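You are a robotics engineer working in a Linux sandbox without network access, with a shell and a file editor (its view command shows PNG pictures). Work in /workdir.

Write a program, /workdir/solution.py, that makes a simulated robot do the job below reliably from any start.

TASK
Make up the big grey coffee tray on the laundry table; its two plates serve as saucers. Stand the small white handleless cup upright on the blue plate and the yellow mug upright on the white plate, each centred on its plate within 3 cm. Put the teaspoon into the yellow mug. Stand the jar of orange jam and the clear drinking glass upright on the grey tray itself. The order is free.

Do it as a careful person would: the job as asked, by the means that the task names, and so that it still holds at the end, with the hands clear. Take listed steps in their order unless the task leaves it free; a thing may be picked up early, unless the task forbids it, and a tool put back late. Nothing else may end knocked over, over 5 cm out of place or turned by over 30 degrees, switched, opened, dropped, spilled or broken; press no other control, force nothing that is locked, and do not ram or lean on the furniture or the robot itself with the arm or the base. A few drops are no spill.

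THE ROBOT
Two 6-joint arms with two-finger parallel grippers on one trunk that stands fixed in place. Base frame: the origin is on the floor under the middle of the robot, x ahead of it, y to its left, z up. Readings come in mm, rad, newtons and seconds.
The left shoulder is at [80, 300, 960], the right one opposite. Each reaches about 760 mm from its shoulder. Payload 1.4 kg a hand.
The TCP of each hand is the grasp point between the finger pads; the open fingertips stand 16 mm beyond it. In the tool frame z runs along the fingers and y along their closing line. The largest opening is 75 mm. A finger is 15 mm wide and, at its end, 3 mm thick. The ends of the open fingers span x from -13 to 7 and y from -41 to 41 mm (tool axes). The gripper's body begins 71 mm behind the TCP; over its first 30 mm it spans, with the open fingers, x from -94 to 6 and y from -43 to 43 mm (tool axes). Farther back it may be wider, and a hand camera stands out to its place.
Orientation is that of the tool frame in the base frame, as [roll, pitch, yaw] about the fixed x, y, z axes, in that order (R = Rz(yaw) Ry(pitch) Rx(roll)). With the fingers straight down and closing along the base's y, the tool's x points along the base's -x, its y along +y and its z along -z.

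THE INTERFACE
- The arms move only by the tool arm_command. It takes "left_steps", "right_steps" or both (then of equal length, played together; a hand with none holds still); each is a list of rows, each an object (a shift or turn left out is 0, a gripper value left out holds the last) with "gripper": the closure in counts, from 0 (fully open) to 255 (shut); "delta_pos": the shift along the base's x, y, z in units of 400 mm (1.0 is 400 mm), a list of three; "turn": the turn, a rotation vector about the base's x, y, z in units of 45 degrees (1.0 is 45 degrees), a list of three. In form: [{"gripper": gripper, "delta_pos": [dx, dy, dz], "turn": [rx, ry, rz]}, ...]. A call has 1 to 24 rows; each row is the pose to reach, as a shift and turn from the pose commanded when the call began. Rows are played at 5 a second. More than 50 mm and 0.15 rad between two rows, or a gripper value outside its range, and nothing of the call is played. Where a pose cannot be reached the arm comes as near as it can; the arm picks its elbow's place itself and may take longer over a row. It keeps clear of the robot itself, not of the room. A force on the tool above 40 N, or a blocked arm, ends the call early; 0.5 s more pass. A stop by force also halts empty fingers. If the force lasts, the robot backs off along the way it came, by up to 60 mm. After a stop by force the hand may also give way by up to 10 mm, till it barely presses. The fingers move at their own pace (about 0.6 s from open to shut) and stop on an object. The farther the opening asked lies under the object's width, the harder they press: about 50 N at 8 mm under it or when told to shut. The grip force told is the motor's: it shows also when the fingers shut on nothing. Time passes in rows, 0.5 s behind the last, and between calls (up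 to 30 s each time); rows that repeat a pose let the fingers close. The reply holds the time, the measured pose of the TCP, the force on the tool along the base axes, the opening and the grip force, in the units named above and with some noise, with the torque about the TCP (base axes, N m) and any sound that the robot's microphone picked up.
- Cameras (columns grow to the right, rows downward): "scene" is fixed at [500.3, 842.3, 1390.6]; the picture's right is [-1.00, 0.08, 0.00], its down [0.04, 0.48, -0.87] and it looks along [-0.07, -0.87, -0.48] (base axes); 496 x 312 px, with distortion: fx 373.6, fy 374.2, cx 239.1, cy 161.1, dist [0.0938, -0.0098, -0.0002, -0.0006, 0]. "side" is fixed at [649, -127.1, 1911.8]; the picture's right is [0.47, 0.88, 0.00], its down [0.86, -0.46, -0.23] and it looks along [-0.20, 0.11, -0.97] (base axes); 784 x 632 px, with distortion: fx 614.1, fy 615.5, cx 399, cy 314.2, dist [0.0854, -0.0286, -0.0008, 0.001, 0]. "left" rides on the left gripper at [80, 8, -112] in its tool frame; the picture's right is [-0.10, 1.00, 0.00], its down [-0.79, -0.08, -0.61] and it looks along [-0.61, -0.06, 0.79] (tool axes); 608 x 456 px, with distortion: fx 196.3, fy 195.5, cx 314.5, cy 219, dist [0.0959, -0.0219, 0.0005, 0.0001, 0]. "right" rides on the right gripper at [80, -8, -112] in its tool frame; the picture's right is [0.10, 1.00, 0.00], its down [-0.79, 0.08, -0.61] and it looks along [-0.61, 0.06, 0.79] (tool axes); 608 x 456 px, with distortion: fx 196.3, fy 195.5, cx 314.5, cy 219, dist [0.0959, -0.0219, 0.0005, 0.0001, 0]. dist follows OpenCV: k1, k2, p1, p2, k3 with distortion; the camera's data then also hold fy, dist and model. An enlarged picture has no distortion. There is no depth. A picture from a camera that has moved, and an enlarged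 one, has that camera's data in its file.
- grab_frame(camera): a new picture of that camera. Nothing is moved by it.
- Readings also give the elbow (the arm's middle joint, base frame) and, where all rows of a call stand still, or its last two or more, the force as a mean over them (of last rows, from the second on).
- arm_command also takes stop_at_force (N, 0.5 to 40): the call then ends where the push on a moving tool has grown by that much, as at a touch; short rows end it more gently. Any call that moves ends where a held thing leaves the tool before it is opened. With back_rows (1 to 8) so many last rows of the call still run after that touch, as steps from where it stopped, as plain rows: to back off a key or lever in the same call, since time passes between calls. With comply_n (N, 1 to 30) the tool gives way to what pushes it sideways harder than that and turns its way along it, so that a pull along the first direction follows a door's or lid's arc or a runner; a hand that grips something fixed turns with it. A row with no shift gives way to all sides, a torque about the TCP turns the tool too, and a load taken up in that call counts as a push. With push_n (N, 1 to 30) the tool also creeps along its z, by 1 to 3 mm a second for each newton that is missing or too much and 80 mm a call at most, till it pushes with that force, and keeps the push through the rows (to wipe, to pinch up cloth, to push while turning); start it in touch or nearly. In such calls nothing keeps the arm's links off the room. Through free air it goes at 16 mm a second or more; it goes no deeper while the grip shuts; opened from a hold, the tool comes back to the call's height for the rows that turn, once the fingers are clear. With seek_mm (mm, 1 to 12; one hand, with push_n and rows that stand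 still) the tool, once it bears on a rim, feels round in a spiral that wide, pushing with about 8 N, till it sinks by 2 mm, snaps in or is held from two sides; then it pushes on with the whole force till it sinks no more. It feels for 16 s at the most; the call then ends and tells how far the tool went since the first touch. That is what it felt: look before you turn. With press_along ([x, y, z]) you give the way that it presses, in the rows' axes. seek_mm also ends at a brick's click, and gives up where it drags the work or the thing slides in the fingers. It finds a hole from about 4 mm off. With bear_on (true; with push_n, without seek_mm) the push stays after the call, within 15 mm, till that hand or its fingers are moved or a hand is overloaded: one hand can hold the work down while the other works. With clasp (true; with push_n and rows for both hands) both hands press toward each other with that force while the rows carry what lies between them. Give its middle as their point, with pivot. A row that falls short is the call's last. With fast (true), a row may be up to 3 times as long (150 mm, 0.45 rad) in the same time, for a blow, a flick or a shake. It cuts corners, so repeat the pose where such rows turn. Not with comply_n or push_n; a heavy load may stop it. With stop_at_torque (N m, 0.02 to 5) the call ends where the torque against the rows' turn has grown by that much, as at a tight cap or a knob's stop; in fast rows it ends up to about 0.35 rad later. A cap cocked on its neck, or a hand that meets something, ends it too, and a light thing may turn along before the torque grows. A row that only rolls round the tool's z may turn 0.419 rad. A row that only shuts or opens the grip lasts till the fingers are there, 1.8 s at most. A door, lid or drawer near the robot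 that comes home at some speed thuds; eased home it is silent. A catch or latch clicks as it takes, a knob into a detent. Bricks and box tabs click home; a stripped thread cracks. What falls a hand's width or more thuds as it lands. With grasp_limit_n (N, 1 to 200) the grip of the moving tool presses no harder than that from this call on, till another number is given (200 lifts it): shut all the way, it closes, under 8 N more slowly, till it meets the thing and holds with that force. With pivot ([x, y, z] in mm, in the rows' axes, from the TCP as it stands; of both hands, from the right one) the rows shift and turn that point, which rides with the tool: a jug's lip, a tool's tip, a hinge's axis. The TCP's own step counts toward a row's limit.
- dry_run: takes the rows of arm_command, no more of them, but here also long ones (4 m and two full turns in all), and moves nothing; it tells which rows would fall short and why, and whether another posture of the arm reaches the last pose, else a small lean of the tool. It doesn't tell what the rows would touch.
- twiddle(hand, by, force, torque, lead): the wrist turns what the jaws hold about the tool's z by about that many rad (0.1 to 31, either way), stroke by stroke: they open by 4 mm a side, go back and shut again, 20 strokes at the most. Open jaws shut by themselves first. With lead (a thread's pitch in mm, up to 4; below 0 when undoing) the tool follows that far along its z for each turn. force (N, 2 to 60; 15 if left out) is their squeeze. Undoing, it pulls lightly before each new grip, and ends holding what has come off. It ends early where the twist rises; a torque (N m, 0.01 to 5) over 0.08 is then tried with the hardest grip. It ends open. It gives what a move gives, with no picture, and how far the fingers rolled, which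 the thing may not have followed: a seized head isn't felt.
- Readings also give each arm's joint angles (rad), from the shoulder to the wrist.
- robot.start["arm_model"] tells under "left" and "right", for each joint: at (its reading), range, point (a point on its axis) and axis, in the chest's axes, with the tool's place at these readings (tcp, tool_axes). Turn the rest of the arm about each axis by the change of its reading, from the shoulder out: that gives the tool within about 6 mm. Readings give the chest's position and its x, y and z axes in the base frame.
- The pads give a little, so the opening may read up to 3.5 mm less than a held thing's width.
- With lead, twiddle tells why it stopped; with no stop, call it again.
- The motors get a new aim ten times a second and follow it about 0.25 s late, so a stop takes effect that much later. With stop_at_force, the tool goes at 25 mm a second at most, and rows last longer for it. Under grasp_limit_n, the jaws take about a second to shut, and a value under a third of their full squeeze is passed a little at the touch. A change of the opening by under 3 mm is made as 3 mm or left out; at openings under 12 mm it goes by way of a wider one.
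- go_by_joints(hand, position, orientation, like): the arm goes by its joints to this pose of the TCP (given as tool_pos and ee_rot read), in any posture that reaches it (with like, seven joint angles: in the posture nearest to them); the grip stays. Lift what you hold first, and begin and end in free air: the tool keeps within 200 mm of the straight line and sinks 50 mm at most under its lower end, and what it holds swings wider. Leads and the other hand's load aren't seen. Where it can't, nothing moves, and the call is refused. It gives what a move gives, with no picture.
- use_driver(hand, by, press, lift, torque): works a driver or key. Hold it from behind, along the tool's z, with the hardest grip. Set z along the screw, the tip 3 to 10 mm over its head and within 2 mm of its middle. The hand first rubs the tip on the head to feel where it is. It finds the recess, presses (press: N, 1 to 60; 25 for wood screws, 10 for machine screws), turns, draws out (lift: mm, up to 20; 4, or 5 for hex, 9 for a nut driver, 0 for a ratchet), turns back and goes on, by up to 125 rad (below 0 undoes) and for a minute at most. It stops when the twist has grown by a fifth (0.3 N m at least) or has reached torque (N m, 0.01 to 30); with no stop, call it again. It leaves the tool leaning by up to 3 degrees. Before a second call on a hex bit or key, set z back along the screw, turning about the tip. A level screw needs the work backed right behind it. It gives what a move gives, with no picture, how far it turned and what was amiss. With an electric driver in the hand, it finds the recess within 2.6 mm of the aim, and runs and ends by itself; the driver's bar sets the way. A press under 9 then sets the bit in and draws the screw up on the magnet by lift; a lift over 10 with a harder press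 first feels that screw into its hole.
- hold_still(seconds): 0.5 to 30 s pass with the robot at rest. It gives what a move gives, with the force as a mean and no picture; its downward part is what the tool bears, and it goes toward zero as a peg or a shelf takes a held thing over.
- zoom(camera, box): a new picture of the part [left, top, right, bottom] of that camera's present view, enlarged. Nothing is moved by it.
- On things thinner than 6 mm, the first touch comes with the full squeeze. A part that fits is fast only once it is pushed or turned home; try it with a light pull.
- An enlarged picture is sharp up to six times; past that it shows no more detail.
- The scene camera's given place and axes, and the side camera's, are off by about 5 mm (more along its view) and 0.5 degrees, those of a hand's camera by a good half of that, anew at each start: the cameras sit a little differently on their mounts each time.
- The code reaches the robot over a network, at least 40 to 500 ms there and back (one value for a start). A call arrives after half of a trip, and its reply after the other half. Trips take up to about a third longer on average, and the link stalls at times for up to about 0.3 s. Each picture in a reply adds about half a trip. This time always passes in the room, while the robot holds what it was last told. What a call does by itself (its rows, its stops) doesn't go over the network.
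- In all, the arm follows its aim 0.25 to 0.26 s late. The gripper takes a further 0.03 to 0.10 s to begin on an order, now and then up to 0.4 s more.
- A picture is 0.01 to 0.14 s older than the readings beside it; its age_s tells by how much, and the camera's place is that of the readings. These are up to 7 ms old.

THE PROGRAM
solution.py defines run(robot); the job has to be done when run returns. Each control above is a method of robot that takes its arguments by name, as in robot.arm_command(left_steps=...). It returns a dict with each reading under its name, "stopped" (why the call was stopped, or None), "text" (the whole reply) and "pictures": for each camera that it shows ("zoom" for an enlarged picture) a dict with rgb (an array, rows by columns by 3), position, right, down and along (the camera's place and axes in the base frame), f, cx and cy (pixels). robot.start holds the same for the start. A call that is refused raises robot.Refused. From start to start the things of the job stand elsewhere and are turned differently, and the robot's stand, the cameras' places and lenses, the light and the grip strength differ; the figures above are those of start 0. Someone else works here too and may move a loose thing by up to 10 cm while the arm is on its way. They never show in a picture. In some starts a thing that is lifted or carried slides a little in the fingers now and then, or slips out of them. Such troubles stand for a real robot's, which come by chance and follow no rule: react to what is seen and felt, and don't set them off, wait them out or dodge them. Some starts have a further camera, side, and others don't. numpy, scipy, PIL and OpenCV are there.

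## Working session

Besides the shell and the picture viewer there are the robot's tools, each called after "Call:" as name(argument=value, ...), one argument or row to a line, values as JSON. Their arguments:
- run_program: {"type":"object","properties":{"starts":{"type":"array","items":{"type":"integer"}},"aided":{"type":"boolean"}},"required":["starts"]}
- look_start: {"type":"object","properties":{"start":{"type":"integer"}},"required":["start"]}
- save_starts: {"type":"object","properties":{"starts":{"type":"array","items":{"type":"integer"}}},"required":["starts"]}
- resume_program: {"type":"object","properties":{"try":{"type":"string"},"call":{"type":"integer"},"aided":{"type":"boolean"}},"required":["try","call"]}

Start 0 reads:
clock: 0.0
left_tool_pos: [305.6, 301.5, 884.6]
left_ee_rot: [-3.14, 0.0, -3.14]
left_contact_force: [-0.7, 0.5, 0.5]
left_torque: [0.02, 0.04, -0.01]
left_grip_width: 75.0
left_grasp_force: 0.1
left_joint angles: [-0.007, 0.138, 0.0, 2.066, 0.937, 1.569, -0.003]
left_elbow: [115.8, 299.9, 1221.0]
right_tool_pos: [308.8, -300.5, 885.1]
right_ee_rot: [-3.137, 0.014, -3.131]
right_contact_force: [0.0, -0.3, 0.3]
right_torque: [-0.03, -0.03, 0.03]
right_grip_width: 75.0
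right_grasp_force: 0.1
right_joint angles: [0.003, 0.136, 0.0, 2.063, 0.929, 1.576, -0.007]
right_elbow: [115.9, -299.9, 1221.9]
chest position: [0.0, 0.1, 960.1]
chest axes: [[1.0, 0.0, 0.0], [0.0, 1.0, 0.0], [0.0, 0.0, 1.0]]
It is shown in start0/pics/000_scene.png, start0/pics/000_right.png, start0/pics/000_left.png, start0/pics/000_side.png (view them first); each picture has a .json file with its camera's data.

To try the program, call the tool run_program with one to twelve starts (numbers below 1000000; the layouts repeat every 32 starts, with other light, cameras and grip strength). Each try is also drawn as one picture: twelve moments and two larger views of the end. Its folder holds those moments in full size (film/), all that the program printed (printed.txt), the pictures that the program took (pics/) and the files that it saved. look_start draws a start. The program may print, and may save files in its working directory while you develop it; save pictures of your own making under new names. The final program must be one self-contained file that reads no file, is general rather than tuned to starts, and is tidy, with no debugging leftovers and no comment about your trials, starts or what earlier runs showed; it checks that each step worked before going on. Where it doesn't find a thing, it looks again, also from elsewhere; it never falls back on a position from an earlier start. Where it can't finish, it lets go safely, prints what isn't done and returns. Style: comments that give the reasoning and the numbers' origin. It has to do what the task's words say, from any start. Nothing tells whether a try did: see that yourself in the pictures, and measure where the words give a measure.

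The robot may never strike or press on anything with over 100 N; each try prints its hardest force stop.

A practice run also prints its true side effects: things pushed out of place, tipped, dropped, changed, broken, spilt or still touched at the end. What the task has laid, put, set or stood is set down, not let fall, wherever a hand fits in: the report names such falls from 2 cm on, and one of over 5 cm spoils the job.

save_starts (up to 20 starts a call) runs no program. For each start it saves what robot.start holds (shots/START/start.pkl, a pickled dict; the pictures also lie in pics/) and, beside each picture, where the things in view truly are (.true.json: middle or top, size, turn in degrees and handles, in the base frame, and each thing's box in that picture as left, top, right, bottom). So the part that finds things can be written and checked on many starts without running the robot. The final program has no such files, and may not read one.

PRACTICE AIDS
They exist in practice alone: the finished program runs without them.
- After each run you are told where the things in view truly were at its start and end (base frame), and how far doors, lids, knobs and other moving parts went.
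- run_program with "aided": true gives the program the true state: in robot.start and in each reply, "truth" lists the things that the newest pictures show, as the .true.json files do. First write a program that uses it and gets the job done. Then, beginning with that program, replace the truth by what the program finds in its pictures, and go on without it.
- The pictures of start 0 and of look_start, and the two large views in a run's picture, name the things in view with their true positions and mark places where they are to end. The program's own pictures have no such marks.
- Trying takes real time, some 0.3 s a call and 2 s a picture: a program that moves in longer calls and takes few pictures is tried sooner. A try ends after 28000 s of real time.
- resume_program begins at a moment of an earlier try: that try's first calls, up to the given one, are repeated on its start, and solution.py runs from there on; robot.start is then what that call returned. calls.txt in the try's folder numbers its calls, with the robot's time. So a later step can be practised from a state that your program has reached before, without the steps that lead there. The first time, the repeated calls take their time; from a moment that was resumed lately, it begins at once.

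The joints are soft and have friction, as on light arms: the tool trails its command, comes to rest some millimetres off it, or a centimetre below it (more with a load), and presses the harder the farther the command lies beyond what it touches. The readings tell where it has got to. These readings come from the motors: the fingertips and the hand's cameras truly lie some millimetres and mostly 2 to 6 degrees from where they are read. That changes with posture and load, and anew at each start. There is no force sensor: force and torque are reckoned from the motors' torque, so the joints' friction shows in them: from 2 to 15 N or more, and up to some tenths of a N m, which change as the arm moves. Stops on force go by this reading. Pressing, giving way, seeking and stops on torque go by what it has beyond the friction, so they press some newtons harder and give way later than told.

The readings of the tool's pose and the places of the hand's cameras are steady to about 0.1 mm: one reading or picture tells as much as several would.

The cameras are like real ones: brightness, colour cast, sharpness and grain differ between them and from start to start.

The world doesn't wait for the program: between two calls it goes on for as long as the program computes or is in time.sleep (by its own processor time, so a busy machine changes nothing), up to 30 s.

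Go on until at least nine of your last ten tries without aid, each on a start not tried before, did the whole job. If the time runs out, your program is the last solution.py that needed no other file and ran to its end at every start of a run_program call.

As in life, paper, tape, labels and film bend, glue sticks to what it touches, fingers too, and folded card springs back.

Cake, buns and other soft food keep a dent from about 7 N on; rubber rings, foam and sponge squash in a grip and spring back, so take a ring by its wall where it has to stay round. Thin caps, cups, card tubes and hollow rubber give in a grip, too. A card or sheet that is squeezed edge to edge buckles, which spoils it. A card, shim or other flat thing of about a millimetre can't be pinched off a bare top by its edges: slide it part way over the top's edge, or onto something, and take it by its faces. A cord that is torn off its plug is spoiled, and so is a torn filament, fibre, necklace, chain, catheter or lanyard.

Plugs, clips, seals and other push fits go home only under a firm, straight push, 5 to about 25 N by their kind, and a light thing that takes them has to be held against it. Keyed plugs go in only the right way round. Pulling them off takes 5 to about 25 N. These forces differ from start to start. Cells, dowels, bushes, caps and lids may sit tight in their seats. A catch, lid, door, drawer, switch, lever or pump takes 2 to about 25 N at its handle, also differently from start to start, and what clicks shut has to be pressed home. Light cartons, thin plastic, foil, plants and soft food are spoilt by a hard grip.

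```bash
cd /workdir; ls -laR . | head -50; cat start0/pics/*.json; nproc; free -g; python3 -V; pip list 2>/dev/null
```

```text
.:
total 16
drwxr-xr-x  4 agent agent 4096 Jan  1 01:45 .
drwxr-xr-x 22 root  root  4096 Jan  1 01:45 ..
drwxr-xr-x  2 agent agent 4096 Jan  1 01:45 pics
drwxr-xr-x  3 agent agent 4096 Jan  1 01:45 start0

./pics:
total 8
drwxr-xr-x 2 agent agent 4096 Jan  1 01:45 .
drwxr-xr-x 4 agent agent 4096 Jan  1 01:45 ..

./start0:
total 12
drwxr-xr-x 3 agent agent 4096 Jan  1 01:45 .
drwxr-xr-x 4 agent agent 4096 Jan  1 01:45 ..
drwxr-xr-x 2 agent agent 4096 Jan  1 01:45 pics

./start0/pics:
total 1744
drwxr-xr-x 2 agent agent   4096 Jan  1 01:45 .
drwxr-xr-x 3 agent agent   4096 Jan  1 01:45 ..
-rw-r--r-- 1 agent agent    275 Jan  1  1970 000_left.json
-rw-r--r-- 1 agent agent 401263 Jan  1  1970 000_left.png
-rw-r--r-- 1 agent agent    274 Jan  1  1970 000_right.json
-rw-r--r-- 1 agent agent 381420 Jan  1  1970 000_right.png
-rw-r--r-- 1 agent agent    275 Jan  1  1970 000_scene.json
-rw-r--r-- 1 agent agent 242696 Jan  1  1970 000_scene.png
-rw-r--r-- 1 agent agent    274 Jan  1  1970 000_side.json
-rw-r--r-- 1 agent agent 725397 Jan  1  1970 000_side.png
{"position": [225.6, 309.4, 995.6], "right": [0.0965, 0.9954, -0.0019], "down": [0.7875, -0.0752, 0.6116], "along": [0.6086, -0.0606, -0.7911], "f": 196.3, "cx": 314.5, "cy": 219.0, "fy": 195.5, "dist": [0.0959, -0.0219, 0.0005, 0.0001, 0], "model": "radial", "age_s": 0.038}{"position": [227.3, -307.9, 996.1], "right": [-0.1071, 0.9942, -0.0073], "down": [0.7783, 0.0884, 0.6216], "along": [0.6186, 0.061, -0.7833], "f": 196.3, "cx": 314.5, "cy": 219.0, "fy": 195.5, "dist": [0.0959, -0.0219, 0.0005, 0.0001, 0], "model": "radial", "age_s": 0.025}{"position": [500.3, 842.3, 1390.6], "right": [-0.9967, 0.0813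, 0.0], "down": [0.0394, 0.483, -0.8748], "along": [-0.0712, -0.8719, -0.4846], "f": 373.6, "cx": 239.1, "cy": 161.1, "fy": 374.2, "dist": [0.0938, -0.0098, -0.0002, -0.0006, 0], "model": "radial", "age_s": 0.025}{"position": [649.0, -127.1, 1911.8], "right": [0.4716, 0.8818, 0.0], "down": [0.8587, -0.4592, -0.2276], "along": [-0.2007, 0.1073, -0.9738], "f": 614.1, "cx": 399.0, "cy": 314.2, "fy": 615.5, "dist": [0.0854, -0.0286, -0.0008, 0.001, 0], "model": "radial", "age_s": 0.033}2
               total        used        free      shared  buff/cache   available
Mem:               3           0           3           0           0           3
Swap:              0           0           0
Python 3.13.15
```

View /workdir/start0/pics/000_scene.png

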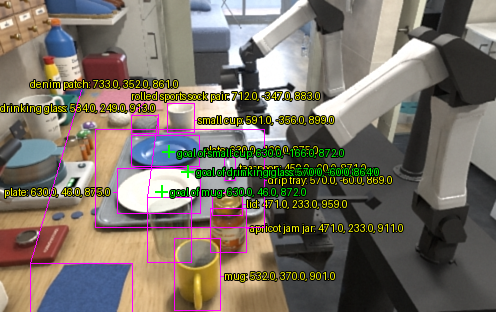

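View /workdir/start0/pics/000_side.png

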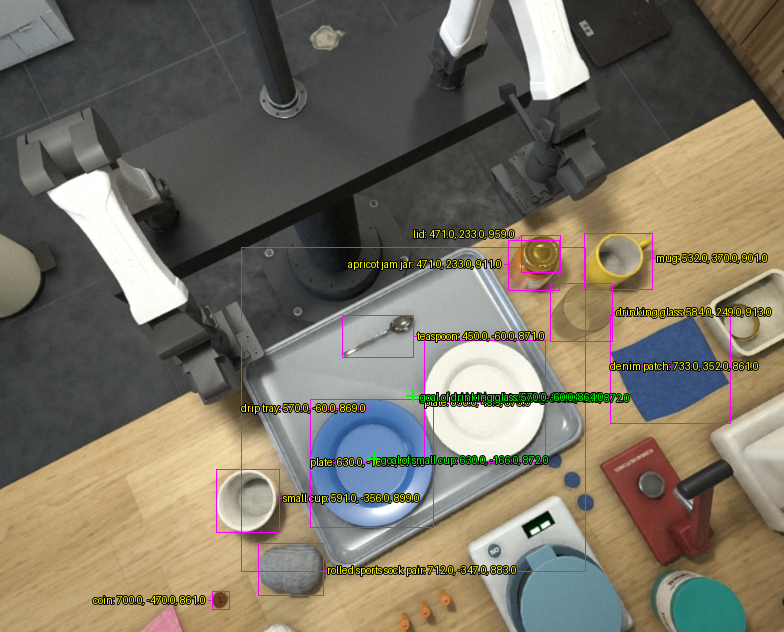

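View /workdir/start0/pics/000_left.png

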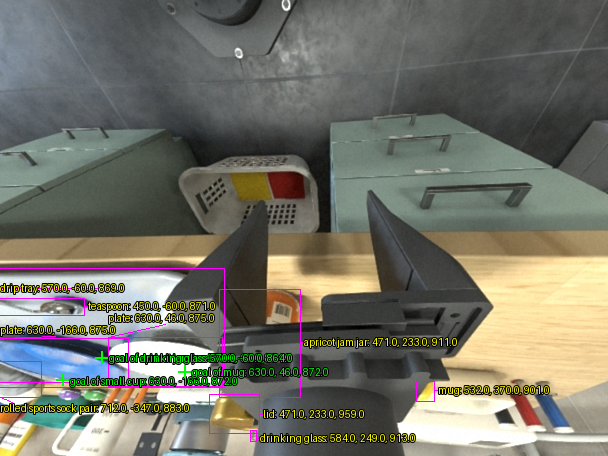

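View /workdir/start0/pics/000_right.png

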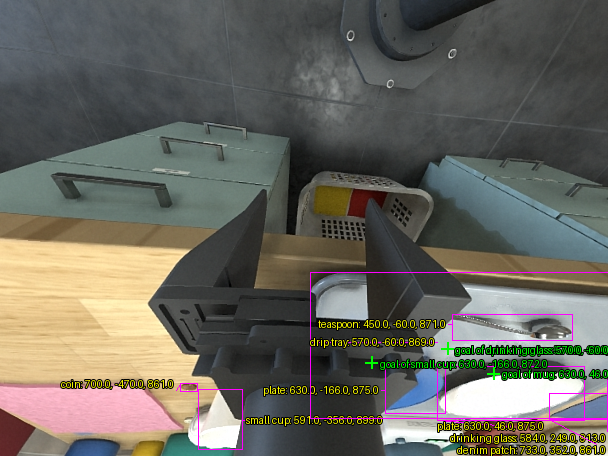

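Call:
save_starts(
  starts=[0,1,2,3,4,5,6,7,8,9,10,11,12,13,14,15,16,17,18,19],
)

```text
shots/0: start.pkl, pics/000_scene.true.json, pics/000_right.true.json, pics/000_left.true.json, pics/000_side.true.json
shots/1: start.pkl, pics/000_scene.true.json, pics/000_right.true.json, pics/000_left.true.json, pics/000_side.true.json
shots/2: start.pkl, pics/000_scene.true.json, pics/000_right.true.json, pics/000_left.true.json, pics/000_side.true.json
shots/3: start.pkl, pics/000_scene.true.json, pics/000_right.true.json, pics/000_left.true.json, pics/000_side.true.json
shots/4: start.pkl, pics/000_scene.true.json, pics/000_right.true.json, pics/000_left.true.json, pics/000_side.true.json
shots/5: start.pkl, pics/000_scene.true.json, pics/000_right.true.json, pics/000_left.true.json, pics/000_side.true.json
shots/6: start.pkl, pics/000_scene.true.json, pics/000_right.true.json, pics/000_left.true.json, pics/000_side.true.json
shots/7: start.pkl, pics/000_scene.true.json, pics/000_right.true.json, pics/000_left.true.json, pics/000_side.true.json
shots/8: start.pkl, pics/000_scene.true.json, pics/000_right.true.json, pics/000_left.true.json, pics/000_side.true.json
shots/9: start.pkl, pics/000_scene.true.json, pics/000_right.true.json, pics/000_left.true.json, pics/000_side.true.json
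shots/10: start.pkl, pics/000_scene.true.json, pics/000_right.true.json, pics/000_left.true.json, pics/000_side.true.json
shots/11: start.pkl, pics/000_scene.true.json, pics/000_right.true.json, pics/000_left.true.json, pics/000_side.true.json
shots/12: start.pkl, pics/000_scene.true.json, pics/000_right.true.json, pics/000_left.true.json, pics/000_side.true.json
shots/13: start.pkl, pics/000_scene.true.json, pics/000_right.true.json, pics/000_left.true.json, pics/000_side.true.json
shots/14: start.pkl, pics/000_scene.true.json, pics/000_right.true.json, pics/000_left.true.json, pics/000_side.true.json
shots/15: start.pkl, pics/000_scene.true.json, pics/000_right.true.json, pics/000_left.true.json, pics/000_side.true.json
shots/16: start.pkl, pics/000_scene.true.json, pics/000_right.true.json, pics/000_left.true.json, pics/000_side.true.json
shots/17: start.pkl, pics/000_scene.true.json, pics/000_right.true.json, pics/000_left.true.json, pics/000_side.true.json
shots/18: start.pkl, pics/000_scene.true.json, pics/000_right.true.json, pics/000_left.true.json, pics/000_side.true.json
shots/19: start.pkl, pics/000_scene.true.json, pics/000_right.true.json, pics/000_left.true.json, pics/000_side.true.json
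```

```bash
cd /workdir; ls -R shots/0; cat shots/0/pics/000_side.true.json; python3 -c "
import pickle
s=pickle.load(open('shots/0/start.pkl','rb'))
for k,v in s.items():
    if k=='pictures':
        for c,p in v.items(): print(c,{a:(b if a!='rgb' else b.shape) for a,b in p.items()})
    else: print(k,':',v)
"
```

```text
shots/0:
pics
start.pkl

shots/0/pics:
000_left.json
000_left.png
000_left.true.json
000_right.json
000_right.png
000_right.true.json
000_scene.json
000_scene.png
000_scene.true.json
000_side.json
000_side.png
000_side.true.json
{"time_s": 0.0, "things": [{"name": "small cup", "centre": [591.0, -356.0, 899.0], "size": [88.0, 86.0, 79.0], "yaw": 20.0, "tilt": 0, "foot_top_z": [860.0, 939.0], "box": [216, 469, 279, 532]}, {"name": "plate", "centre": [630.0, -166.0, 875.0], "size": [200.0, 200.0, 22.0], "yaw": 90.0, "tilt": 0, "foot_top_z": [864.0, 886.0], "box": [310, 399, 433, 527]}, {"name": "mug", "centre": [532.0, 370.0, 901.0], "size": [113.0, 74.0, 82.0], "yaw": 90.0, "tilt": 0, "foot_top_z": [860.0, 942.0], "handles": [[532.0, 419.0, 907.0]], "box": [584, 233, 652, 289]}, {"name": "plate", "centre": [630.0, 46.0, 875.0], "size": [200.0, 200.0, 22.0], "yaw": 90.0, "tilt": 0, "foot_top_z": [864.0, 886.0], "box": [424, 340, 545, 462]}, {"name": "teaspoon", "centre": [450.0, -60.0, 871.0], "size": [140.0, 29.0, 14.0], "yaw": 90.0, "tilt": 0, "foot_top_z": [864.0, 878.0], "handles": [[450.0, -79.0, 871.0]], "box": [342, 315, 413, 357]}, {"name": "apricot jam jar", "centre": [471.0, 233.0, 911.0], "size": [72.0, 72.0, 103.0], "yaw": 151.0, "tilt": 0, "foot_top_z": [860.0, 963.0], "box": [508, 240, 559, 290]}, {"name": "drip tray", "top": [570.0, -60.0, 864.0], "size": [431.0, 341.0], "yaw": 90.0}, {"name": "drinking glass", "centre": [584.0, 249.0, 913.0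], "size": [80.0, 78.0, 105.0], "yaw": -165.0, "tilt": 0, "foot_top_z": [860.0, 965.0], "box": [550, 283, 612, 341]}, {"name": "lid", "centre": [471.0, 233.0, 959.0], "size": [61.0, 61.0, 14.0], "yaw": 151.0, "tilt": 0, "foot_top_z": [952.0, 966.0], "box": [521, 235, 560, 272]}, {"name": "drip tray", "centre": [570.0, -60.0, 869.0], "size": [455.0, 365.0, 18.0], "yaw": 90.0, "tilt": 0, "foot_top_z": [860.0, 878.0], "box": [241, 247, 585, 571]}, {"name": "rolled sports sock pair", "centre": [712.0, -347.0, 883.0], "corners": [[672.0, -376.0, 879.0], [703.0, -397.0, 879.0], [753.0, -328.0, 882.0], [709.0, -303.0, 880.0]], "top_z": 912.0, "box": [258, 543, 323, 595]}, {"name": "coin", "centre": [700.0, -470.0, 861.0], "size": [24.0, 24.0, 2.0], "yaw": 90.0, "tilt": 0, "foot_top_z": [860.0, 862.0], "box": [212, 591, 229, 609]}, {"name": "denim patch", "centre": [733.0, 352.0, 861.0], "corners": [[662.0, 280.0, 862.0], [789.0, 268.0, 863.0], [800.0, 426.0, 861.0], [673.0, 438.0, 862.0]], "top_z": 863.0, "own_corners": [[673.0, 438.0, 862.0], [662.0, 280.0, 862.0], [789.0, 268.0, 863.0], [800.0, 426.0, 861.0]], "lies_open": 1.0, "box": [610, 315, 730, 423]}]}stopped : None
text : clock: 0.0
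left_tool_pos: [305.6, 301.5, 884.6]
left_ee_rot: [-3.14, 0.0, -3.14]
left_contact_force: [-0.7, 0.5, 0.5]
left_torque: [0.02, 0.04, -0.01]
left_grip_width: 75.0
left_grasp_force: 0.1
left_joint angles: [-0.007, 0.138, 0.0, 2.066, 0.937, 1.569, -0.003]
left_elbow: [115.8, 299.9, 1221.0]
right_tool_pos: [308.8, -300.5, 885.1]
right_ee_rot: [-3.137, 0.014, -3.131]
right_contact_force: [0.0, -0.3, 0.3]
right_torque: [-0.03, -0.03, 0.03]
right_grip_width: 75.0
right_grasp_force: 0.1
right_joint angles: [0.003, 0.136, 0.0, 2.063, 0.929, 1.576, -0.007]
right_elbow: [115.9, -299.9, 1221.9]
chest position: [0.0, 0.1, 960.1]
chest axes: [[1.0, 0.0, 0.0], [0.0, 1.0, 0.0], [0.0, 0.0, 1.0]]
clock : 0.0
left_tool_pos : [305.6, 301.5, 884.6]
left_ee_rot : [-3.14, 0.0, -3.14]
left_contact_force : [-0.7, 0.5, 0.5]
left_torque : [0.02, 0.04, -0.01]
left_grip_width : 75.0
left_grasp_force : 0.1
left_joint angles : [-0.007, 0.138, 0.0, 2.066, 0.937, 1.569, -0.003]
left_elbow : [115.8, 299.9, 1221.0]
right_tool_pos : [308.8, -300.5, 885.1]
right_ee_rot : [-3.137, 0.014, -3.131]
right_contact_force : [0.0, -0.3, 0.3]
right_torque : [-0.03, -0.03, 0.03]
right_grip_width : 75.0
right_grasp_force : 0.1
right_joint angles : [0.003, 0.136, 0.0, 2.063, 0.929, 1.576, -0.007]
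right_elbow : [115.9, -299.9, 1221.9]
chest position : [0.0, 0.1, 960.1]
chest axes : [[1.0, 0.0, 0.0], [0.0, 1.0, 0.0], [0.0, 0.0, 1.0]]
scene {'position': array([ 500.3,  842.3, 1390.6]), 'right': array([-0.9967,  0.0813,  0.    ]), 'down': array([ 0.0394,  0.483 , -0.8748]), 'along': array([-0.0712, -0.8719, -0.4846]), 'f': 373.6, 'cx': 239.1, 'cy': 161.1, 'fy': 374.2, 'dist': array([ 0.0938, -0.0098, -0.0002, -0.0006,  0.    ]), 'model': 'radial', 'age_s': 0.025, 'rgb': (312, 496, 3)}
right {'position': array([ 227.3, -307.9,  996.1]), 'right': array([-0.1071,  0.9942, -0.0073]), 'down': array([0.7783, 0.0884, 0.6216]), 'along': array([ 0.6186,  0.061 , -0.7833]), 'f': 196.3, 'cx': 314.5, 'cy': 219.0, 'fy': 195.5, 'dist': array([ 0.0959, -0.0219,  0.0005,  0.0001,  0.    ]), 'model': 'radial', 'age_s': 0.025, 'rgb': (456, 608, 3)}
left {'position': array([225.6, 309.4, 995.6]), 'right': array([ 0.0965,  0.9954, -0.0019]), 'down': array([ 0.7875, -0.0752,  0.6116]), 'along': array([ 0.6086, -0.0606, -0.7911]), 'f': 196.3, 'cx': 314.5, 'cy': 219.0, 'fy': 195.5, 'dist': array([ 0.0959, -0.0219,  0.0005,  0.0001,  0.    ]), 'model': 'radial', 'age_s': 0.038, 'rgb': (456, 608, 3)}
side {'position': array([ 649. , -127.1, 1911.8]), 'right': array([0.4716, 0.8818, 0.    ]), 'down': array([ 0.8587, -0.4592, -0.2276]), 'along': array([-0.2007,  0.1073, -0.9738]), 'f': 614.1, 'cx': 399.0, 'cy': 314.2, 'fy': 615.5, 'dist': array([ 0.0854, -0.0286, -0.0008,  0.001 ,  0.    ]), 'model': 'radial', 'age_s': 0.033, 'rgb': (632, 784, 3)}
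arm_model : {'left': {'at': [-0.00681, 0.13788, 0.0, 2.06577, 0.93724, 1.56905, -0.00419], 'range': [[-2.58309, 3.01942], [-1.53589, 2.05949], [0.0, 0.0], [0.03491, 3.05433], [-1.53589, 1.53589], [0.03491, 3.10669], [-2.05949, 2.05949]], 'point': [[60.0, 300.0, -40.9], [80.0, 300.1, 0.0], [80.0, 300.1, 0.0], [116.3, 300.4, 261.5], [349.3, 301.9, 165.0], [388.9, 302.2, 91.0], [349.4, 301.9, 55.7]], 'axis': [[0.0, 0.0, -1.0], [-0.0068, 1.0, 0.0], [0.0, 0.0, 0.0], [-0.0068, 1.0, 0.0], [-0.0068, 1.0, 0.0], [1.0, 0.0068, 0.0006], [-0.0006, 0.0017, 1.0]], 'slides': [False, False, False, False, False, False, False], 'tcp': [305.5, 301.6, -75.4], 'tool_axes': [[-1.0, -0.0025, -0.0006], [-0.0025, 1.0, -0.0017], [0.0006, -0.0017, -1.0]]}, 'right': {'at': [0.00384, 0.13631, 0.0, 2.06315, 0.92817, 1.57638, -0.00733], 'range': [[-2.58309, 3.01942], [-1.53589, 2.05949], [0.0, 0.0], [0.03491, 3.05433], [-1.53589, 1.53589], [0.03491, 3.10669], [-2.05949, 2.05949]], 'point': [[60.0, -300.0, -40.9], [80.0, -299.9, 0.0], [80.0, -299.9, 0.0], [115.9, -299.8, 261.6], [349.3, -298.9, 166.0], [389.9, -298.8, 92.6], [350.9, -299.1, 56.7]], 'axis': [[0.0, 0.0, 1.0], [-0.0038, 1.0, 0.0], [0.0, 0.0, 0.0], [-0.0038, 1.0, 0.0], [-0.0038, 1.0, 0.0], [-0.9999, -0.0038, -0.0141], [0.0141, -0.0056, -0.9999]], 'slides': [False, False, False, False, False, False, False], 'tcp': [308.7, -300.3, -74.9], 'tool_axes': [[-0.9998, -0.011, -0.0141], [-0.011, 0.9999, -0.0058], [0.0141, -0.0056, -0.9999]]}}
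```

Call:
save_starts(
  starts=[20,21,22,23],
)

```text
shots/20: start.pkl, pics/000_scene.true.json, pics/000_right.true.json, pics/000_left.true.json, pics/000_side.true.json
shots/21: start.pkl, pics/000_scene.true.json, pics/000_right.true.json, pics/000_left.true.json, pics/000_side.true.json
shots/22: start.pkl, pics/000_scene.true.json, pics/000_right.true.json, pics/000_left.true.json, pics/000_side.true.json
shots/23: start.pkl, pics/000_scene.true.json, pics/000_right.true.json, pics/000_left.true.json, pics/000_side.true.json
```

```bash
cd /workdir; cat > tab.py <<'E'
import json,glob,pickle,sys,numpy as np
for i in (map(int,sys.argv[1:]) if sys.argv[1:] else range(24)):
    s=pickle.load(open(f'shots/{i}/start.pkl','rb'))
    T={}
    for f in glob.glob(f'shots/{i}/pics/*.true.json'):
        for t in json.load(open(f))['things']:
            T[(t['name'],str(t.get('centre',t.get('top'))))]=t
    print('==',i,{k:(p['rgb'].shape[:2],p['position'].round().tolist(),p['f']) for k,p in s['pictures'].items() if k in('scene','side')},s['left_tool_pos'],s['right_tool_pos'],s['chest position'])
    for k,t in sorted(T.items()):
        print('    ',t['name'],t.get('centre',t.get('top')),t.get('size'),t.get('yaw'),t.get('foot_top_z'),t.get('handles',''))
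E
python3 tab.py 0 1 2 3 4 5 6 7 8 9 10 11
```

```text
== 0 {'scene': ((312, 496), [500.0, 842.0, 1391.0], 373.6), 'side': ((632, 784), [649.0, -127.0, 1912.0], 614.1)} [305.6, 301.5, 884.6] [308.8, -300.5, 885.1] [0.0, 0.1, 960.1]
     apricot jam jar [471.0, 233.0, 911.0] [72.0, 72.0, 103.0] 151.0 [860.0, 963.0] 
     coin [700.0, -470.0, 861.0] [24.0, 24.0, 2.0] 90.0 [860.0, 862.0] 
     denim patch [733.0, 352.0, 861.0] None None None 
     drinking glass [584.0, 249.0, 913.0] [80.0, 78.0, 105.0] -165.0 [860.0, 965.0] 
     drip tray [570.0, -60.0, 864.0] [431.0, 341.0] 90.0 None 
     drip tray [570.0, -60.0, 869.0] [455.0, 365.0, 18.0] 90.0 [860.0, 878.0] 
     lid [471.0, 233.0, 959.0] [61.0, 61.0, 14.0] 151.0 [952.0, 966.0] 
     mug [532.0, 370.0, 901.0] [113.0, 74.0, 82.0] 90.0 [860.0, 942.0] [[532.0, 419.0, 907.0]]
     plate [630.0, -166.0, 875.0] [200.0, 200.0, 22.0] 90.0 [864.0, 886.0] 
     plate [630.0, 46.0, 875.0] [200.0, 200.0, 22.0] 90.0 [864.0, 886.0] 
     rolled sports sock pair [712.0, -347.0, 883.0] None None None 
     small cup [591.0, -356.0, 899.0] [88.0, 86.0, 79.0] 20.0 [860.0, 939.0] 
     teaspoon [450.0, -60.0, 871.0] [140.0, 29.0, 14.0] 90.0 [864.0, 878.0] [[450.0, -79.0, 871.0]]
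== 1 {'scene': ((312, 496), [753.0, 878.0, 1220.0], 420.5), 'side': ((632, 784), [369.0, -267.0, 1979.0], 528.3)} [380.2, 408.8, 885.0] [350.7, -509.2, 886.3] [-0.1, -0.0, 959.8]
     apricot jam jar [410.0, 280.0, 911.0] [72.0, 72.0, 103.0] -167.0 [860.0, 963.0] 
     brass bangle [720.0, 495.0, 870.0] [64.0, 64.0, 12.0] 90.0 [864.0, 876.0] 
     coin [700.0, -470.0, 861.0] [24.0, 24.0, 2.0] 90.0 [860.0, 862.0] 
     denim patch [733.0, 352.0, 861.0] None None None 
     drinking glass [616.0, 225.0, 913.0] [80.0, 78.0, 105.0] 5.0 [860.0, 965.0] 
     drip tray [570.0, -60.0, 864.0] [431.0, 341.0] 90.0 None 
     lid [410.0, 280.0, 959.0] [61.0, 61.0, 14.0] -167.0 [952.0, 966.0] 
     mug [584.0, 392.0, 901.0] [113.0, 74.0, 82.0] 90.0 [860.0, 942.0] [[584.0, 441.0, 907.0]]
     notions tray [720.0, 520.0, 880.0] [140.0, 100.0, 40.0] -90.0 [860.0, 900.0] 
     peg drawer [623.0, -600.0, 668.0] None None None [[407.0, -600.0, 696.0]]
     plate [630.0, -166.0, 875.0] [200.0, 200.0, 22.0] 90.0 [864.0, 886.0] 
     plate [630.0, 46.0, 875.0] [200.0, 200.0, 22.0] 90.0 [864.0, 886.0] 
     rolled sports sock pair [712.0, -347.0, 883.0] None None None 
     small cup [598.0, -457.0, 899.0] [88.0, 86.0, 79.0] 134.0 [860.0, 939.0] 
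     teaspoon [450.0, -60.0, 871.0] [140.0, 29.0, 14.0] 90.0 [864.0, 878.0] [[450.0, -79.0, 871.0]]
     thread drawer [623.0, 540.0, 668.0] None None None [[407.0, 540.0, 696.0]]
== 2 {'scene': ((312, 496), [854.0, 1098.0, 1425.0], 420.5), 'side': ((632, 784), [460.0, 263.0, 1929.0], 514.5)} [306.5, 300.0, 884.7] [271.1, -461.3, 884.2] [0.0, -0.1, 960.1]
     apricot jam jar [347.0, 199.0, 911.0] [72.0, 72.0, 103.0] 132.0 [860.0, 963.0] 
     brass bangle [620.0, 445.0, 870.0] [64.0, 64.0, 12.0] 90.0 [864.0, 876.0] 
     coin [600.0, -520.0, 861.0] [24.0, 24.0, 2.0] 90.0 [860.0, 862.0] 
     denim patch [633.0, 302.0, 861.0] None None None 
     drinking glass [471.0, 238.0, 913.0] [80.0, 78.0, 105.0] -51.0 [860.0, 965.0] 
     drip tray [470.0, -110.0, 864.0] [431.0, 341.0] 90.0 None 
     lid [347.0, 199.0, 959.0] [61.0, 61.0, 14.0] 132.0 [952.0, 966.0] 
     mug [488.0, 376.0, 901.0] [113.0, 74.0, 82.0] 90.0 [860.0, 942.0] [[488.0, 425.0, 907.0]]
     notions tray [620.0, 470.0, 880.0] [140.0, 100.0, 40.0] -90.0 [860.0, 900.0] 
     peg drawer [523.0, -650.0, 668.0] None None None [[307.0, -650.0, 696.0]]
     plate [530.0, -216.0, 875.0] [200.0, 200.0, 22.0] 90.0 [864.0, 886.0] 
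     plate [530.0, -4.0, 875.0] [200.0, 200.0, 22.0] 90.0 [864.0, 886.0] 
     rolled sports sock pair [612.0, -397.0, 883.0] None None None 
     small cup [469.0, -483.0, 899.0] [88.0, 86.0, 79.0] 88.0 [860.0, 939.0] 
     teaspoon [350.0, -110.0, 871.0] [140.0, 29.0, 14.0] 90.0 [864.0, 878.0] [[350.0, -129.0, 871.0]]
     thread drawer [523.0, 490.0, 668.0] None None None [[307.0, 490.0, 696.0]]
== 3 {'scene': ((312, 496), [779.0, -847.0, 1216.0], 420.5), 'side': ((632, 784), [354.0, -292.0, 1913.0], 509.7)} [293.2, 378.0, 884.5] [286.0, -450.2, 886.4] [0.2, -0.2, 960.1]
     apricot jam jar [401.0, 257.0, 911.0] [72.0, 72.0, 103.0] -3.0 [860.0, 963.0] 
     brass bangle [670.0, 495.0, 870.0] [64.0, 64.0, 12.0] 90.0 [864.0, 876.0] 
     coin [650.0, -470.0, 861.0] [24.0, 24.0, 2.0] 90.0 [860.0, 862.0] 
     denim patch [683.0, 352.0, 861.0] None None None 
     drinking glass [508.0, 245.0, 913.0] [80.0, 78.0, 105.0] 8.0 [860.0, 965.0] 
     drip tray [520.0, -60.0, 864.0] [431.0, 341.0] 90.0 None 
     lid [401.0, 257.0, 959.0] [61.0, 61.0, 14.0] -3.0 [952.0, 966.0] 
     mug [495.0, 385.0, 901.0] [113.0, 74.0, 82.0] 90.0 [860.0, 942.0] [[495.0, 434.0, 907.0]]
     notions tray [670.0, 520.0, 880.0] [140.0, 100.0, 40.0] -90.0 [860.0, 900.0] 
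     peg drawer [573.0, -600.0, 668.0] None None None [[357.0, -600.0, 696.0]]
     plate [580.0, -166.0, 875.0] [200.0, 200.0, 22.0] 90.0 [864.0, 886.0] 
     plate [580.0, 46.0, 875.0] [200.0, 200.0, 22.0] 90.0 [864.0, 886.0] 
     rolled sports sock pair [662.0, -347.0, 883.0] None None None 
     small cup [431.0, -396.0, 899.0] [88.0, 86.0, 79.0] -41.0 [860.0, 939.0] 
     teaspoon [400.0, -60.0, 871.0] [140.0, 29.0, 14.0] 90.0 [864.0, 878.0] [[400.0, -79.0, 871.0]]
     thread drawer [573.0, 540.0, 668.0] None None None [[357.0, 540.0, 696.0]]
== 4 {'scene': ((312, 496), [948.0, 740.0, 1248.0], 420.5), 'side': ((632, 784), [719.0, -298.0, 1911.0], 471.3)} [375.1, 407.8, 888.1] [349.1, -510.7, 886.5] [-0.0, -0.1, 960.0]
     apricot jam jar [415.0, 272.0, 911.0] [72.0, 72.0, 103.0] 29.0 [860.0, 963.0] 
     brass bangle [720.0, 495.0, 870.0] [64.0, 64.0, 12.0] 90.0 [864.0, 876.0] 
     coin [700.0, -470.0, 861.0] [24.0, 24.0, 2.0] 90.0 [860.0, 862.0] 
     denim patch [733.0, 352.0, 861.0] None None None 
     drinking glass [594.0, 242.0, 913.0] [80.0, 78.0, 105.0] -104.0 [860.0, 965.0] 
     drip tray [570.0, -60.0, 864.0] [431.0, 341.0] 90.0 None 
     lid [415.0, 272.0, 959.0] [61.0, 61.0, 14.0] 29.0 [952.0, 966.0] 
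     mug [603.0, 364.0, 901.0] [113.0, 74.0, 82.0] 90.0 [860.0, 942.0] [[603.0, 413.0, 907.0]]
     notions tray [720.0, 520.0, 880.0] [140.0, 100.0, 40.0] -90.0 [860.0, 900.0] 
     peg drawer [623.0, -600.0, 668.0] None None None [[407.0, -600.0, 696.0]]
     plate [630.0, -166.0, 875.0] [200.0, 200.0, 22.0] 90.0 [864.0, 886.0] 
     plate [630.0, 46.0, 875.0] [200.0, 200.0, 22.0] 90.0 [864.0, 886.0] 
     rolled sports sock pair [712.0, -347.0, 883.0] None None None 
     small cup [589.0, -445.0, 899.0] [88.0, 86.0, 79.0] -34.0 [860.0, 939.0] 
     teaspoon [450.0, -60.0, 871.0] [140.0, 29.0, 14.0] 90.0 [864.0, 878.0] [[450.0, -79.0, 871.0]]
     thread drawer [623.0, 540.0, 668.0] None None None [[407.0, 540.0, 696.0]]
== 5 {'scene': ((312, 496), [25.0, 8.0, 1489.0], 213.3), 'side': ((632, 784), [566.0, -102.0, 1988.0], 531.2)} [306.3, 297.9, 885.3] [351.5, -507.4, 886.7] [0.0, -0.2, 959.8]
     apricot jam jar [464.0, 232.0, 911.0] [72.0, 72.0, 103.0] -63.0 [860.0, 963.0] 
     coin [700.0, -470.0, 861.0] [24.0, 24.0, 2.0] 90.0 [860.0, 862.0] 
     denim patch [733.0, 352.0, 861.0] None None None 
     drinking glass [570.0, 220.0, 913.0] [80.0, 78.0, 105.0] 90.0 [860.0, 965.0] 
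     drip tray [570.0, -60.0, 864.0] [431.0, 341.0] 90.0 None 
     drip tray [570.0, -60.0, 869.0] [455.0, 365.0, 18.0] 90.0 [860.0, 878.0] 
     lid [464.0, 232.0, 959.0] [61.0, 61.0, 14.0] -63.0 [952.0, 966.0] 
     mug [492.0, 410.0, 901.0] [113.0, 74.0, 82.0] 90.0 [860.0, 942.0] [[492.0, 459.0, 907.0]]
     peg drawer [623.0, -600.0, 668.0] None None None [[407.0, -600.0, 696.0]]
     plate [630.0, -166.0, 875.0] [200.0, 200.0, 22.0] 90.0 [864.0, 886.0] 
     plate [630.0, 46.0, 875.0] [200.0, 200.0, 22.0] 90.0 [864.0, 886.0] 
     rolled sports sock pair [712.0, -347.0, 883.0] None None None 
     small cup [531.0, -415.0, 899.0] [88.0, 86.0, 79.0] 85.0 [860.0, 939.0] 
     teaspoon [450.0, -60.0, 871.0] [140.0, 29.0, 14.0] 90.0 [864.0, 878.0] [[450.0, -79.0, 871.0]]
== 6 {'scene': ((312, 496), [824.0, 817.0, 1352.0], 383.7), 'side': ((632, 784), [500.0, -209.0, 1958.0], 533.4)} [375.6, 408.3, 889.7] [276.4, -457.3, 887.0] [0.0, -0.0, 959.9]
     apricot jam jar [372.0, 253.0, 911.0] [72.0, 72.0, 103.0] 26.0 [860.0, 963.0] 
     brass bangle [670.0, 445.0, 870.0] [64.0, 64.0, 12.0] 90.0 [864.0, 876.0] 
     coin [650.0, -520.0, 861.0] [24.0, 24.0, 2.0] 90.0 [860.0, 862.0] 
     denim patch [683.0, 302.0, 861.0] None None None 
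     drinking glass [500.0, 222.0, 913.0] [80.0, 78.0, 105.0] -35.0 [860.0, 965.0] 
     drip tray [520.0, -110.0, 864.0] [431.0, 341.0] 90.0 None 
     lid [372.0, 253.0, 959.0] [61.0, 61.0, 14.0] 26.0 [952.0, 966.0] 
     mug [554.0, 446.0, 901.0] [113.0, 74.0, 82.0] 90.0 [860.0, 942.0] [[554.0, 495.0, 907.0]]
     notions tray [670.0, 470.0, 880.0] [140.0, 100.0, 40.0] -90.0 [860.0, 900.0] 
     plate [580.0, -216.0, 875.0] [200.0, 200.0, 22.0] 90.0 [864.0, 886.0] 
     plate [580.0, -4.0, 875.0] [200.0, 200.0, 22.0] 90.0 [864.0, 886.0] 
     small cup [424.0, -417.0, 899.0] [88.0, 86.0, 79.0] 158.0 [860.0, 939.0] 
     steel bobbin [670.0, 590.0, 869.0] [20.0, 20.0, 18.0] -90.0 [860.0, 878.0] 
     steel bobbin [670.0, 630.0, 869.0] [20.0, 20.0, 18.0] -90.0 [860.0, 878.0] 
     teaspoon [400.0, -110.0, 871.0] [140.0, 29.0, 14.0] 90.0 [864.0, 878.0] [[400.0, -129.0, 871.0]]
     thread drawer [573.0, 490.0, 668.0] None None None [[357.0, 490.0, 696.0]]
== 7 {'scene': ((312, 496), [965.0, -824.0, 1200.0], 420.5), 'side': ((632, 784), [461.0, 1105.0, 1713.0], 841.7)} [380.6, 407.6, 886.0] [353.0, -503.5, 885.7] [0.2, -0.2, 959.9]
     apricot jam jar [413.0, 253.0, 911.0] [72.0, 72.0, 103.0] -111.0 [860.0, 963.0] 
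     brass bangle [720.0, 495.0, 870.0] [64.0, 64.0, 12.0] 90.0 [864.0, 876.0] 
     coin [700.0, -470.0, 861.0] [24.0, 24.0, 2.0] 90.0 [860.0, 862.0] 
     denim patch [733.0, 352.0, 861.0] None None None 
     drinking glass [559.0, 233.0, 913.0] [80.0, 78.0, 105.0] 171.0 [860.0, 965.0] 
     drip tray [570.0, -60.0, 864.0] [431.0, 341.0] 90.0 None 
     lid [413.0, 253.0, 959.0] [61.0, 61.0, 14.0] -111.0 [952.0, 966.0] 
     mug [519.0, 413.0, 901.0] [113.0, 74.0, 82.0] 90.0 [860.0, 942.0] [[519.0, 462.0, 907.0]]
     notions tray [720.0, 520.0, 880.0] [140.0, 100.0, 40.0] -90.0 [860.0, 900.0] 
     peg drawer [623.0, -600.0, 668.0] None None None [[407.0, -600.0, 696.0]]
     plate [630.0, -166.0, 875.0] [200.0, 200.0, 22.0] 90.0 [864.0, 886.0] 
     plate [630.0, 46.0, 875.0] [200.0, 200.0, 22.0] 90.0 [864.0, 886.0] 
     rolled sports sock pair [712.0, -347.0, 883.0] None None None 
     small cup [566.0, -401.0, 899.0] [88.0, 86.0, 79.0] 158.0 [860.0, 939.0] 
     teaspoon [450.0, -60.0, 871.0] [140.0, 29.0, 14.0] 90.0 [864.0, 878.0] [[450.0, -79.0, 871.0]]
     thread drawer [623.0, 540.0, 668.0] None None None [[407.0, 540.0, 696.0]]
== 8 {'scene': ((312, 496), [873.0, 811.0, 1232.0], 420.5), 'side': ((632, 784), [152.0, 644.0, 1644.0], 618.6)} [377.7, 408.5, 885.7] [355.0, -500.9, 887.3] [-0.0, 0.1, 959.9]
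     apricot jam jar [413.0, 294.0, 911.0] [72.0, 72.0, 103.0] -110.0 [860.0, 963.0] 
     brass bangle [720.0, 495.0, 870.0] [64.0, 64.0, 12.0] 90.0 [864.0, 876.0] 
     coin [700.0, -470.0, 861.0] [24.0, 24.0, 2.0] 90.0 [860.0, 862.0] 
     denim patch [733.0, 352.0, 861.0] None None None 
     drinking glass [557.0, 261.0, 913.0] [80.0, 78.0, 105.0] 52.0 [860.0, 965.0] 
     drip tray [570.0, -60.0, 864.0] [431.0, 341.0] 90.0 None 
     lid [413.0, 294.0, 959.0] [61.0, 61.0, 14.0] -110.0 [952.0, 966.0] 
     mug [609.0, 401.0, 901.0] [113.0, 74.0, 82.0] 90.0 [860.0, 942.0] [[609.0, 450.0, 907.0]]
     notions tray [720.0, 520.0, 880.0] [140.0, 100.0, 40.0] -90.0 [860.0, 900.0] 
     peg drawer [623.0, -600.0, 668.0] None None None [[407.0, -600.0, 696.0]]
     plate [630.0, -166.0, 875.0] [200.0, 200.0, 22.0] 90.0 [864.0, 886.0] 
     plate [630.0, 46.0, 875.0] [200.0, 200.0, 22.0] 90.0 [864.0, 886.0] 
     rolled sports sock pair [712.0, -347.0, 883.0] None None None 
     small cup [491.0, -379.0, 899.0] [88.0, 86.0, 79.0] 118.0 [860.0, 939.0] 
     teaspoon [450.0, -60.0, 871.0] [140.0, 29.0, 14.0] 90.0 [864.0, 878.0] [[450.0, -79.0, 871.0]]
     thread drawer [623.0, 540.0, 668.0] None None None [[407.0, 540.0, 696.0]]
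== 9 {'scene': ((312, 496), [615.0, -975.0, 1165.0], 420.5), 'side': ((632, 784), [-13.0, -483.0, 1759.0], 564.4)} [380.2, 407.1, 885.5] [335.9, -527.0, 885.7] [0.2, -0.1, 960.0]
     apricot jam jar [382.0, 250.0, 911.0] [72.0, 72.0, 103.0] -50.0 [860.0, 963.0] 
     brass bangle [670.0, 445.0, 870.0] [64.0, 64.0, 12.0] 90.0 [864.0, 876.0] 
     coin [650.0, -520.0, 861.0] [24.0, 24.0, 2.0] 90.0 [860.0, 862.0] 
     denim patch [683.0, 302.0, 861.0] None None None 
     drinking glass [490.0, 196.0, 913.0] [80.0, 78.0, 105.0] 84.0 [860.0, 965.0] 
     drip tray [520.0, -110.0, 864.0] [431.0, 341.0] 90.0 None 
     lid [382.0, 250.0, 959.0] [61.0, 61.0, 14.0] -50.0 [952.0, 966.0] 
     mug [564.0, 336.0, 901.0] [113.0, 74.0, 82.0] 90.0 [860.0, 942.0] [[564.0, 385.0, 907.0]]
     notions tray [670.0, 470.0, 880.0] [140.0, 100.0, 40.0] -90.0 [860.0, 900.0] 
     peg drawer [573.0, -650.0, 668.0] None None None [[357.0, -650.0, 696.0]]
     plate [580.0, -216.0, 875.0] [200.0, 200.0, 22.0] 90.0 [864.0, 886.0] 
     plate [580.0, -4.0, 875.0] [200.0, 200.0, 22.0] 90.0 [864.0, 886.0] 
     small cup [450.0, -413.0, 899.0] [88.0, 86.0, 79.0] -97.0 [860.0, 939.0] 
     steel bobbin [670.0, 590.0, 869.0] [20.0, 20.0, 18.0] -90.0 [860.0, 878.0] 
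     teaspoon [400.0, -110.0, 871.0] [140.0, 29.0, 14.0] 90.0 [864.0, 878.0] [[400.0, -129.0, 871.0]]
     thread drawer [573.0, 490.0, 668.0] None None None [[357.0, 490.0, 696.0]]
== 10 {'scene': ((312, 496), [950.0, 1120.0, 1434.0], 420.5), 'side': ((632, 784), [219.0, 979.0, 1866.0], 789.6)} [398.1, 302.8, 884.8] [271.9, -461.1, 884.2] [0.1, -0.1, 960.2]
     apricot jam jar [409.0, 193.0, 911.0] [72.0, 72.0, 103.0] -110.0 [860.0, 963.0] 
     brass bangle [670.0, 445.0, 870.0] [64.0, 64.0, 12.0] 90.0 [864.0, 876.0] 
     coin [650.0, -520.0, 861.0] [24.0, 24.0, 2.0] 90.0 [860.0, 862.0] 
     denim patch [683.0, 302.0, 861.0] None None None 
     drinking glass [566.0, 176.0, 913.0] [80.0, 78.0, 105.0] -86.0 [860.0, 965.0] 
     drip tray [520.0, -110.0, 864.0] [431.0, 341.0] 90.0 None 
     lid [409.0, 193.0, 959.0] [61.0, 61.0, 14.0] -111.0 [952.0, 966.0] 
     mug [487.0, 435.0, 901.0] [113.0, 74.0, 82.0] 90.0 [860.0, 942.0] [[487.0, 484.0, 907.0]]
     notions tray [670.0, 470.0, 880.0] [140.0, 100.0, 40.0] -90.0 [860.0, 900.0] 
     plate [580.0, -216.0, 875.0] [200.0, 200.0, 22.0] 90.0 [864.0, 886.0] 
     plate [580.0, -4.0, 875.0] [200.0, 200.0, 22.0] 90.0 [864.0, 886.0] 
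     rolled sports sock pair [662.0, -397.0, 883.0] None None None 
     small cup [443.0, -436.0, 899.0] [88.0, 86.0, 79.0] 145.0 [860.0, 939.0] 
     steel bobbin [670.0, 590.0, 869.0] [20.0, 20.0, 18.0] -90.0 [860.0, 878.0] 
     teaspoon [400.0, -110.0, 871.0] [140.0, 29.0, 14.0] 90.0 [864.0, 878.0] [[400.0, -129.0, 871.0]]
     thread drawer [573.0, 490.0, 668.0] None None None [[357.0, 490.0, 696.0]]
== 11 {'scene': ((312, 496), [563.0, 924.0, 1316.0], 400.9), 'side': ((632, 784), [336.0, 322.0, 1925.0], 545.3)} [305.4, 299.9, 885.7] [381.1, -462.2, 887.5] [0.2, 0.2, 960.1]
     apricot jam jar [435.0, 375.0, 911.0] [72.0, 72.0, 103.0] -142.0 [860.0, 963.0] 
     coin [700.0, -370.0, 861.0] [24.0, 24.0, 2.0] 90.0 [860.0, 862.0] 
     drinking glass [570.0, 320.0, 913.0] [80.0, 78.0, 105.0] 90.0 [860.0, 965.0] 
     drip tray [570.0, 40.0, 864.0] [431.0, 341.0] 90.0 None 
     drip tray [570.0, 40.0, 869.0] [455.0, 365.0, 18.0] 90.0 [860.0, 878.0] 
     lid [435.0, 375.0, 959.0] [61.0, 61.0, 14.0] -142.0 [952.0, 966.0] 
     mug [538.0, 443.0, 901.0] [113.0, 74.0, 82.0] 90.0 [860.0, 942.0] [[538.0, 492.0, 907.0]]
     peg drawer [623.0, -500.0, 668.0] None None None [[407.0, -500.0, 696.0]]
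     pink flannel [812.0, -561.0, 863.0] None None None 
     plate [630.0, -66.0, 875.0] [200.0, 200.0, 22.0] 90.0 [864.0, 886.0] 
     plate [630.0, 146.0, 875.0] [200.0, 200.0, 22.0] 90.0 [864.0, 886.0] 
     rolled sports sock pair [712.0, -247.0, 883.0] None None None 
     rolled sports sock pair [809.0, -327.0, 884.0] None None None 
     small cup [551.0, -342.0, 899.0] [88.0, 86.0, 79.0] 125.0 [860.0, 939.0] 
     teaspoon [450.0, 40.0, 871.0] [140.0, 29.0, 14.0] 90.0 [864.0, 878.0] [[450.0, 21.0, 871.0]]
```

```bash
cd /workdir; mkdir -p v; python3 -c "
import pickle,cv2,numpy as np
ims=[]
for i in range(24):
    s=pickle.load(open(f'shots/{i}/start.pkl','rb'))
    im=s['pictures']['scene']['rgb'][...,::-1].copy()
    h,w=im.shape[:2]
    c=np.zeros((340,500,3),np.uint8); k=min(500/w,340/h); im=cv2.resize(im,None,fx=k,fy=k); c[:im.shape[0],:im.shape[1]]=im[:340,:500]
    cv2.putText(c,str(i)+('S' if 'side' in s['pictures'] else ''),(5,25),0,0.8,(0,0,255),2); ims.append(c)
for j in range(2):
    cv2.imwrite(f'v/m{j}.png',np.vstack([np.hstack(ims[j*12+r*3:j*12+r*3+3]) for r in range(4)]))
"
```

```text
(no output)
```

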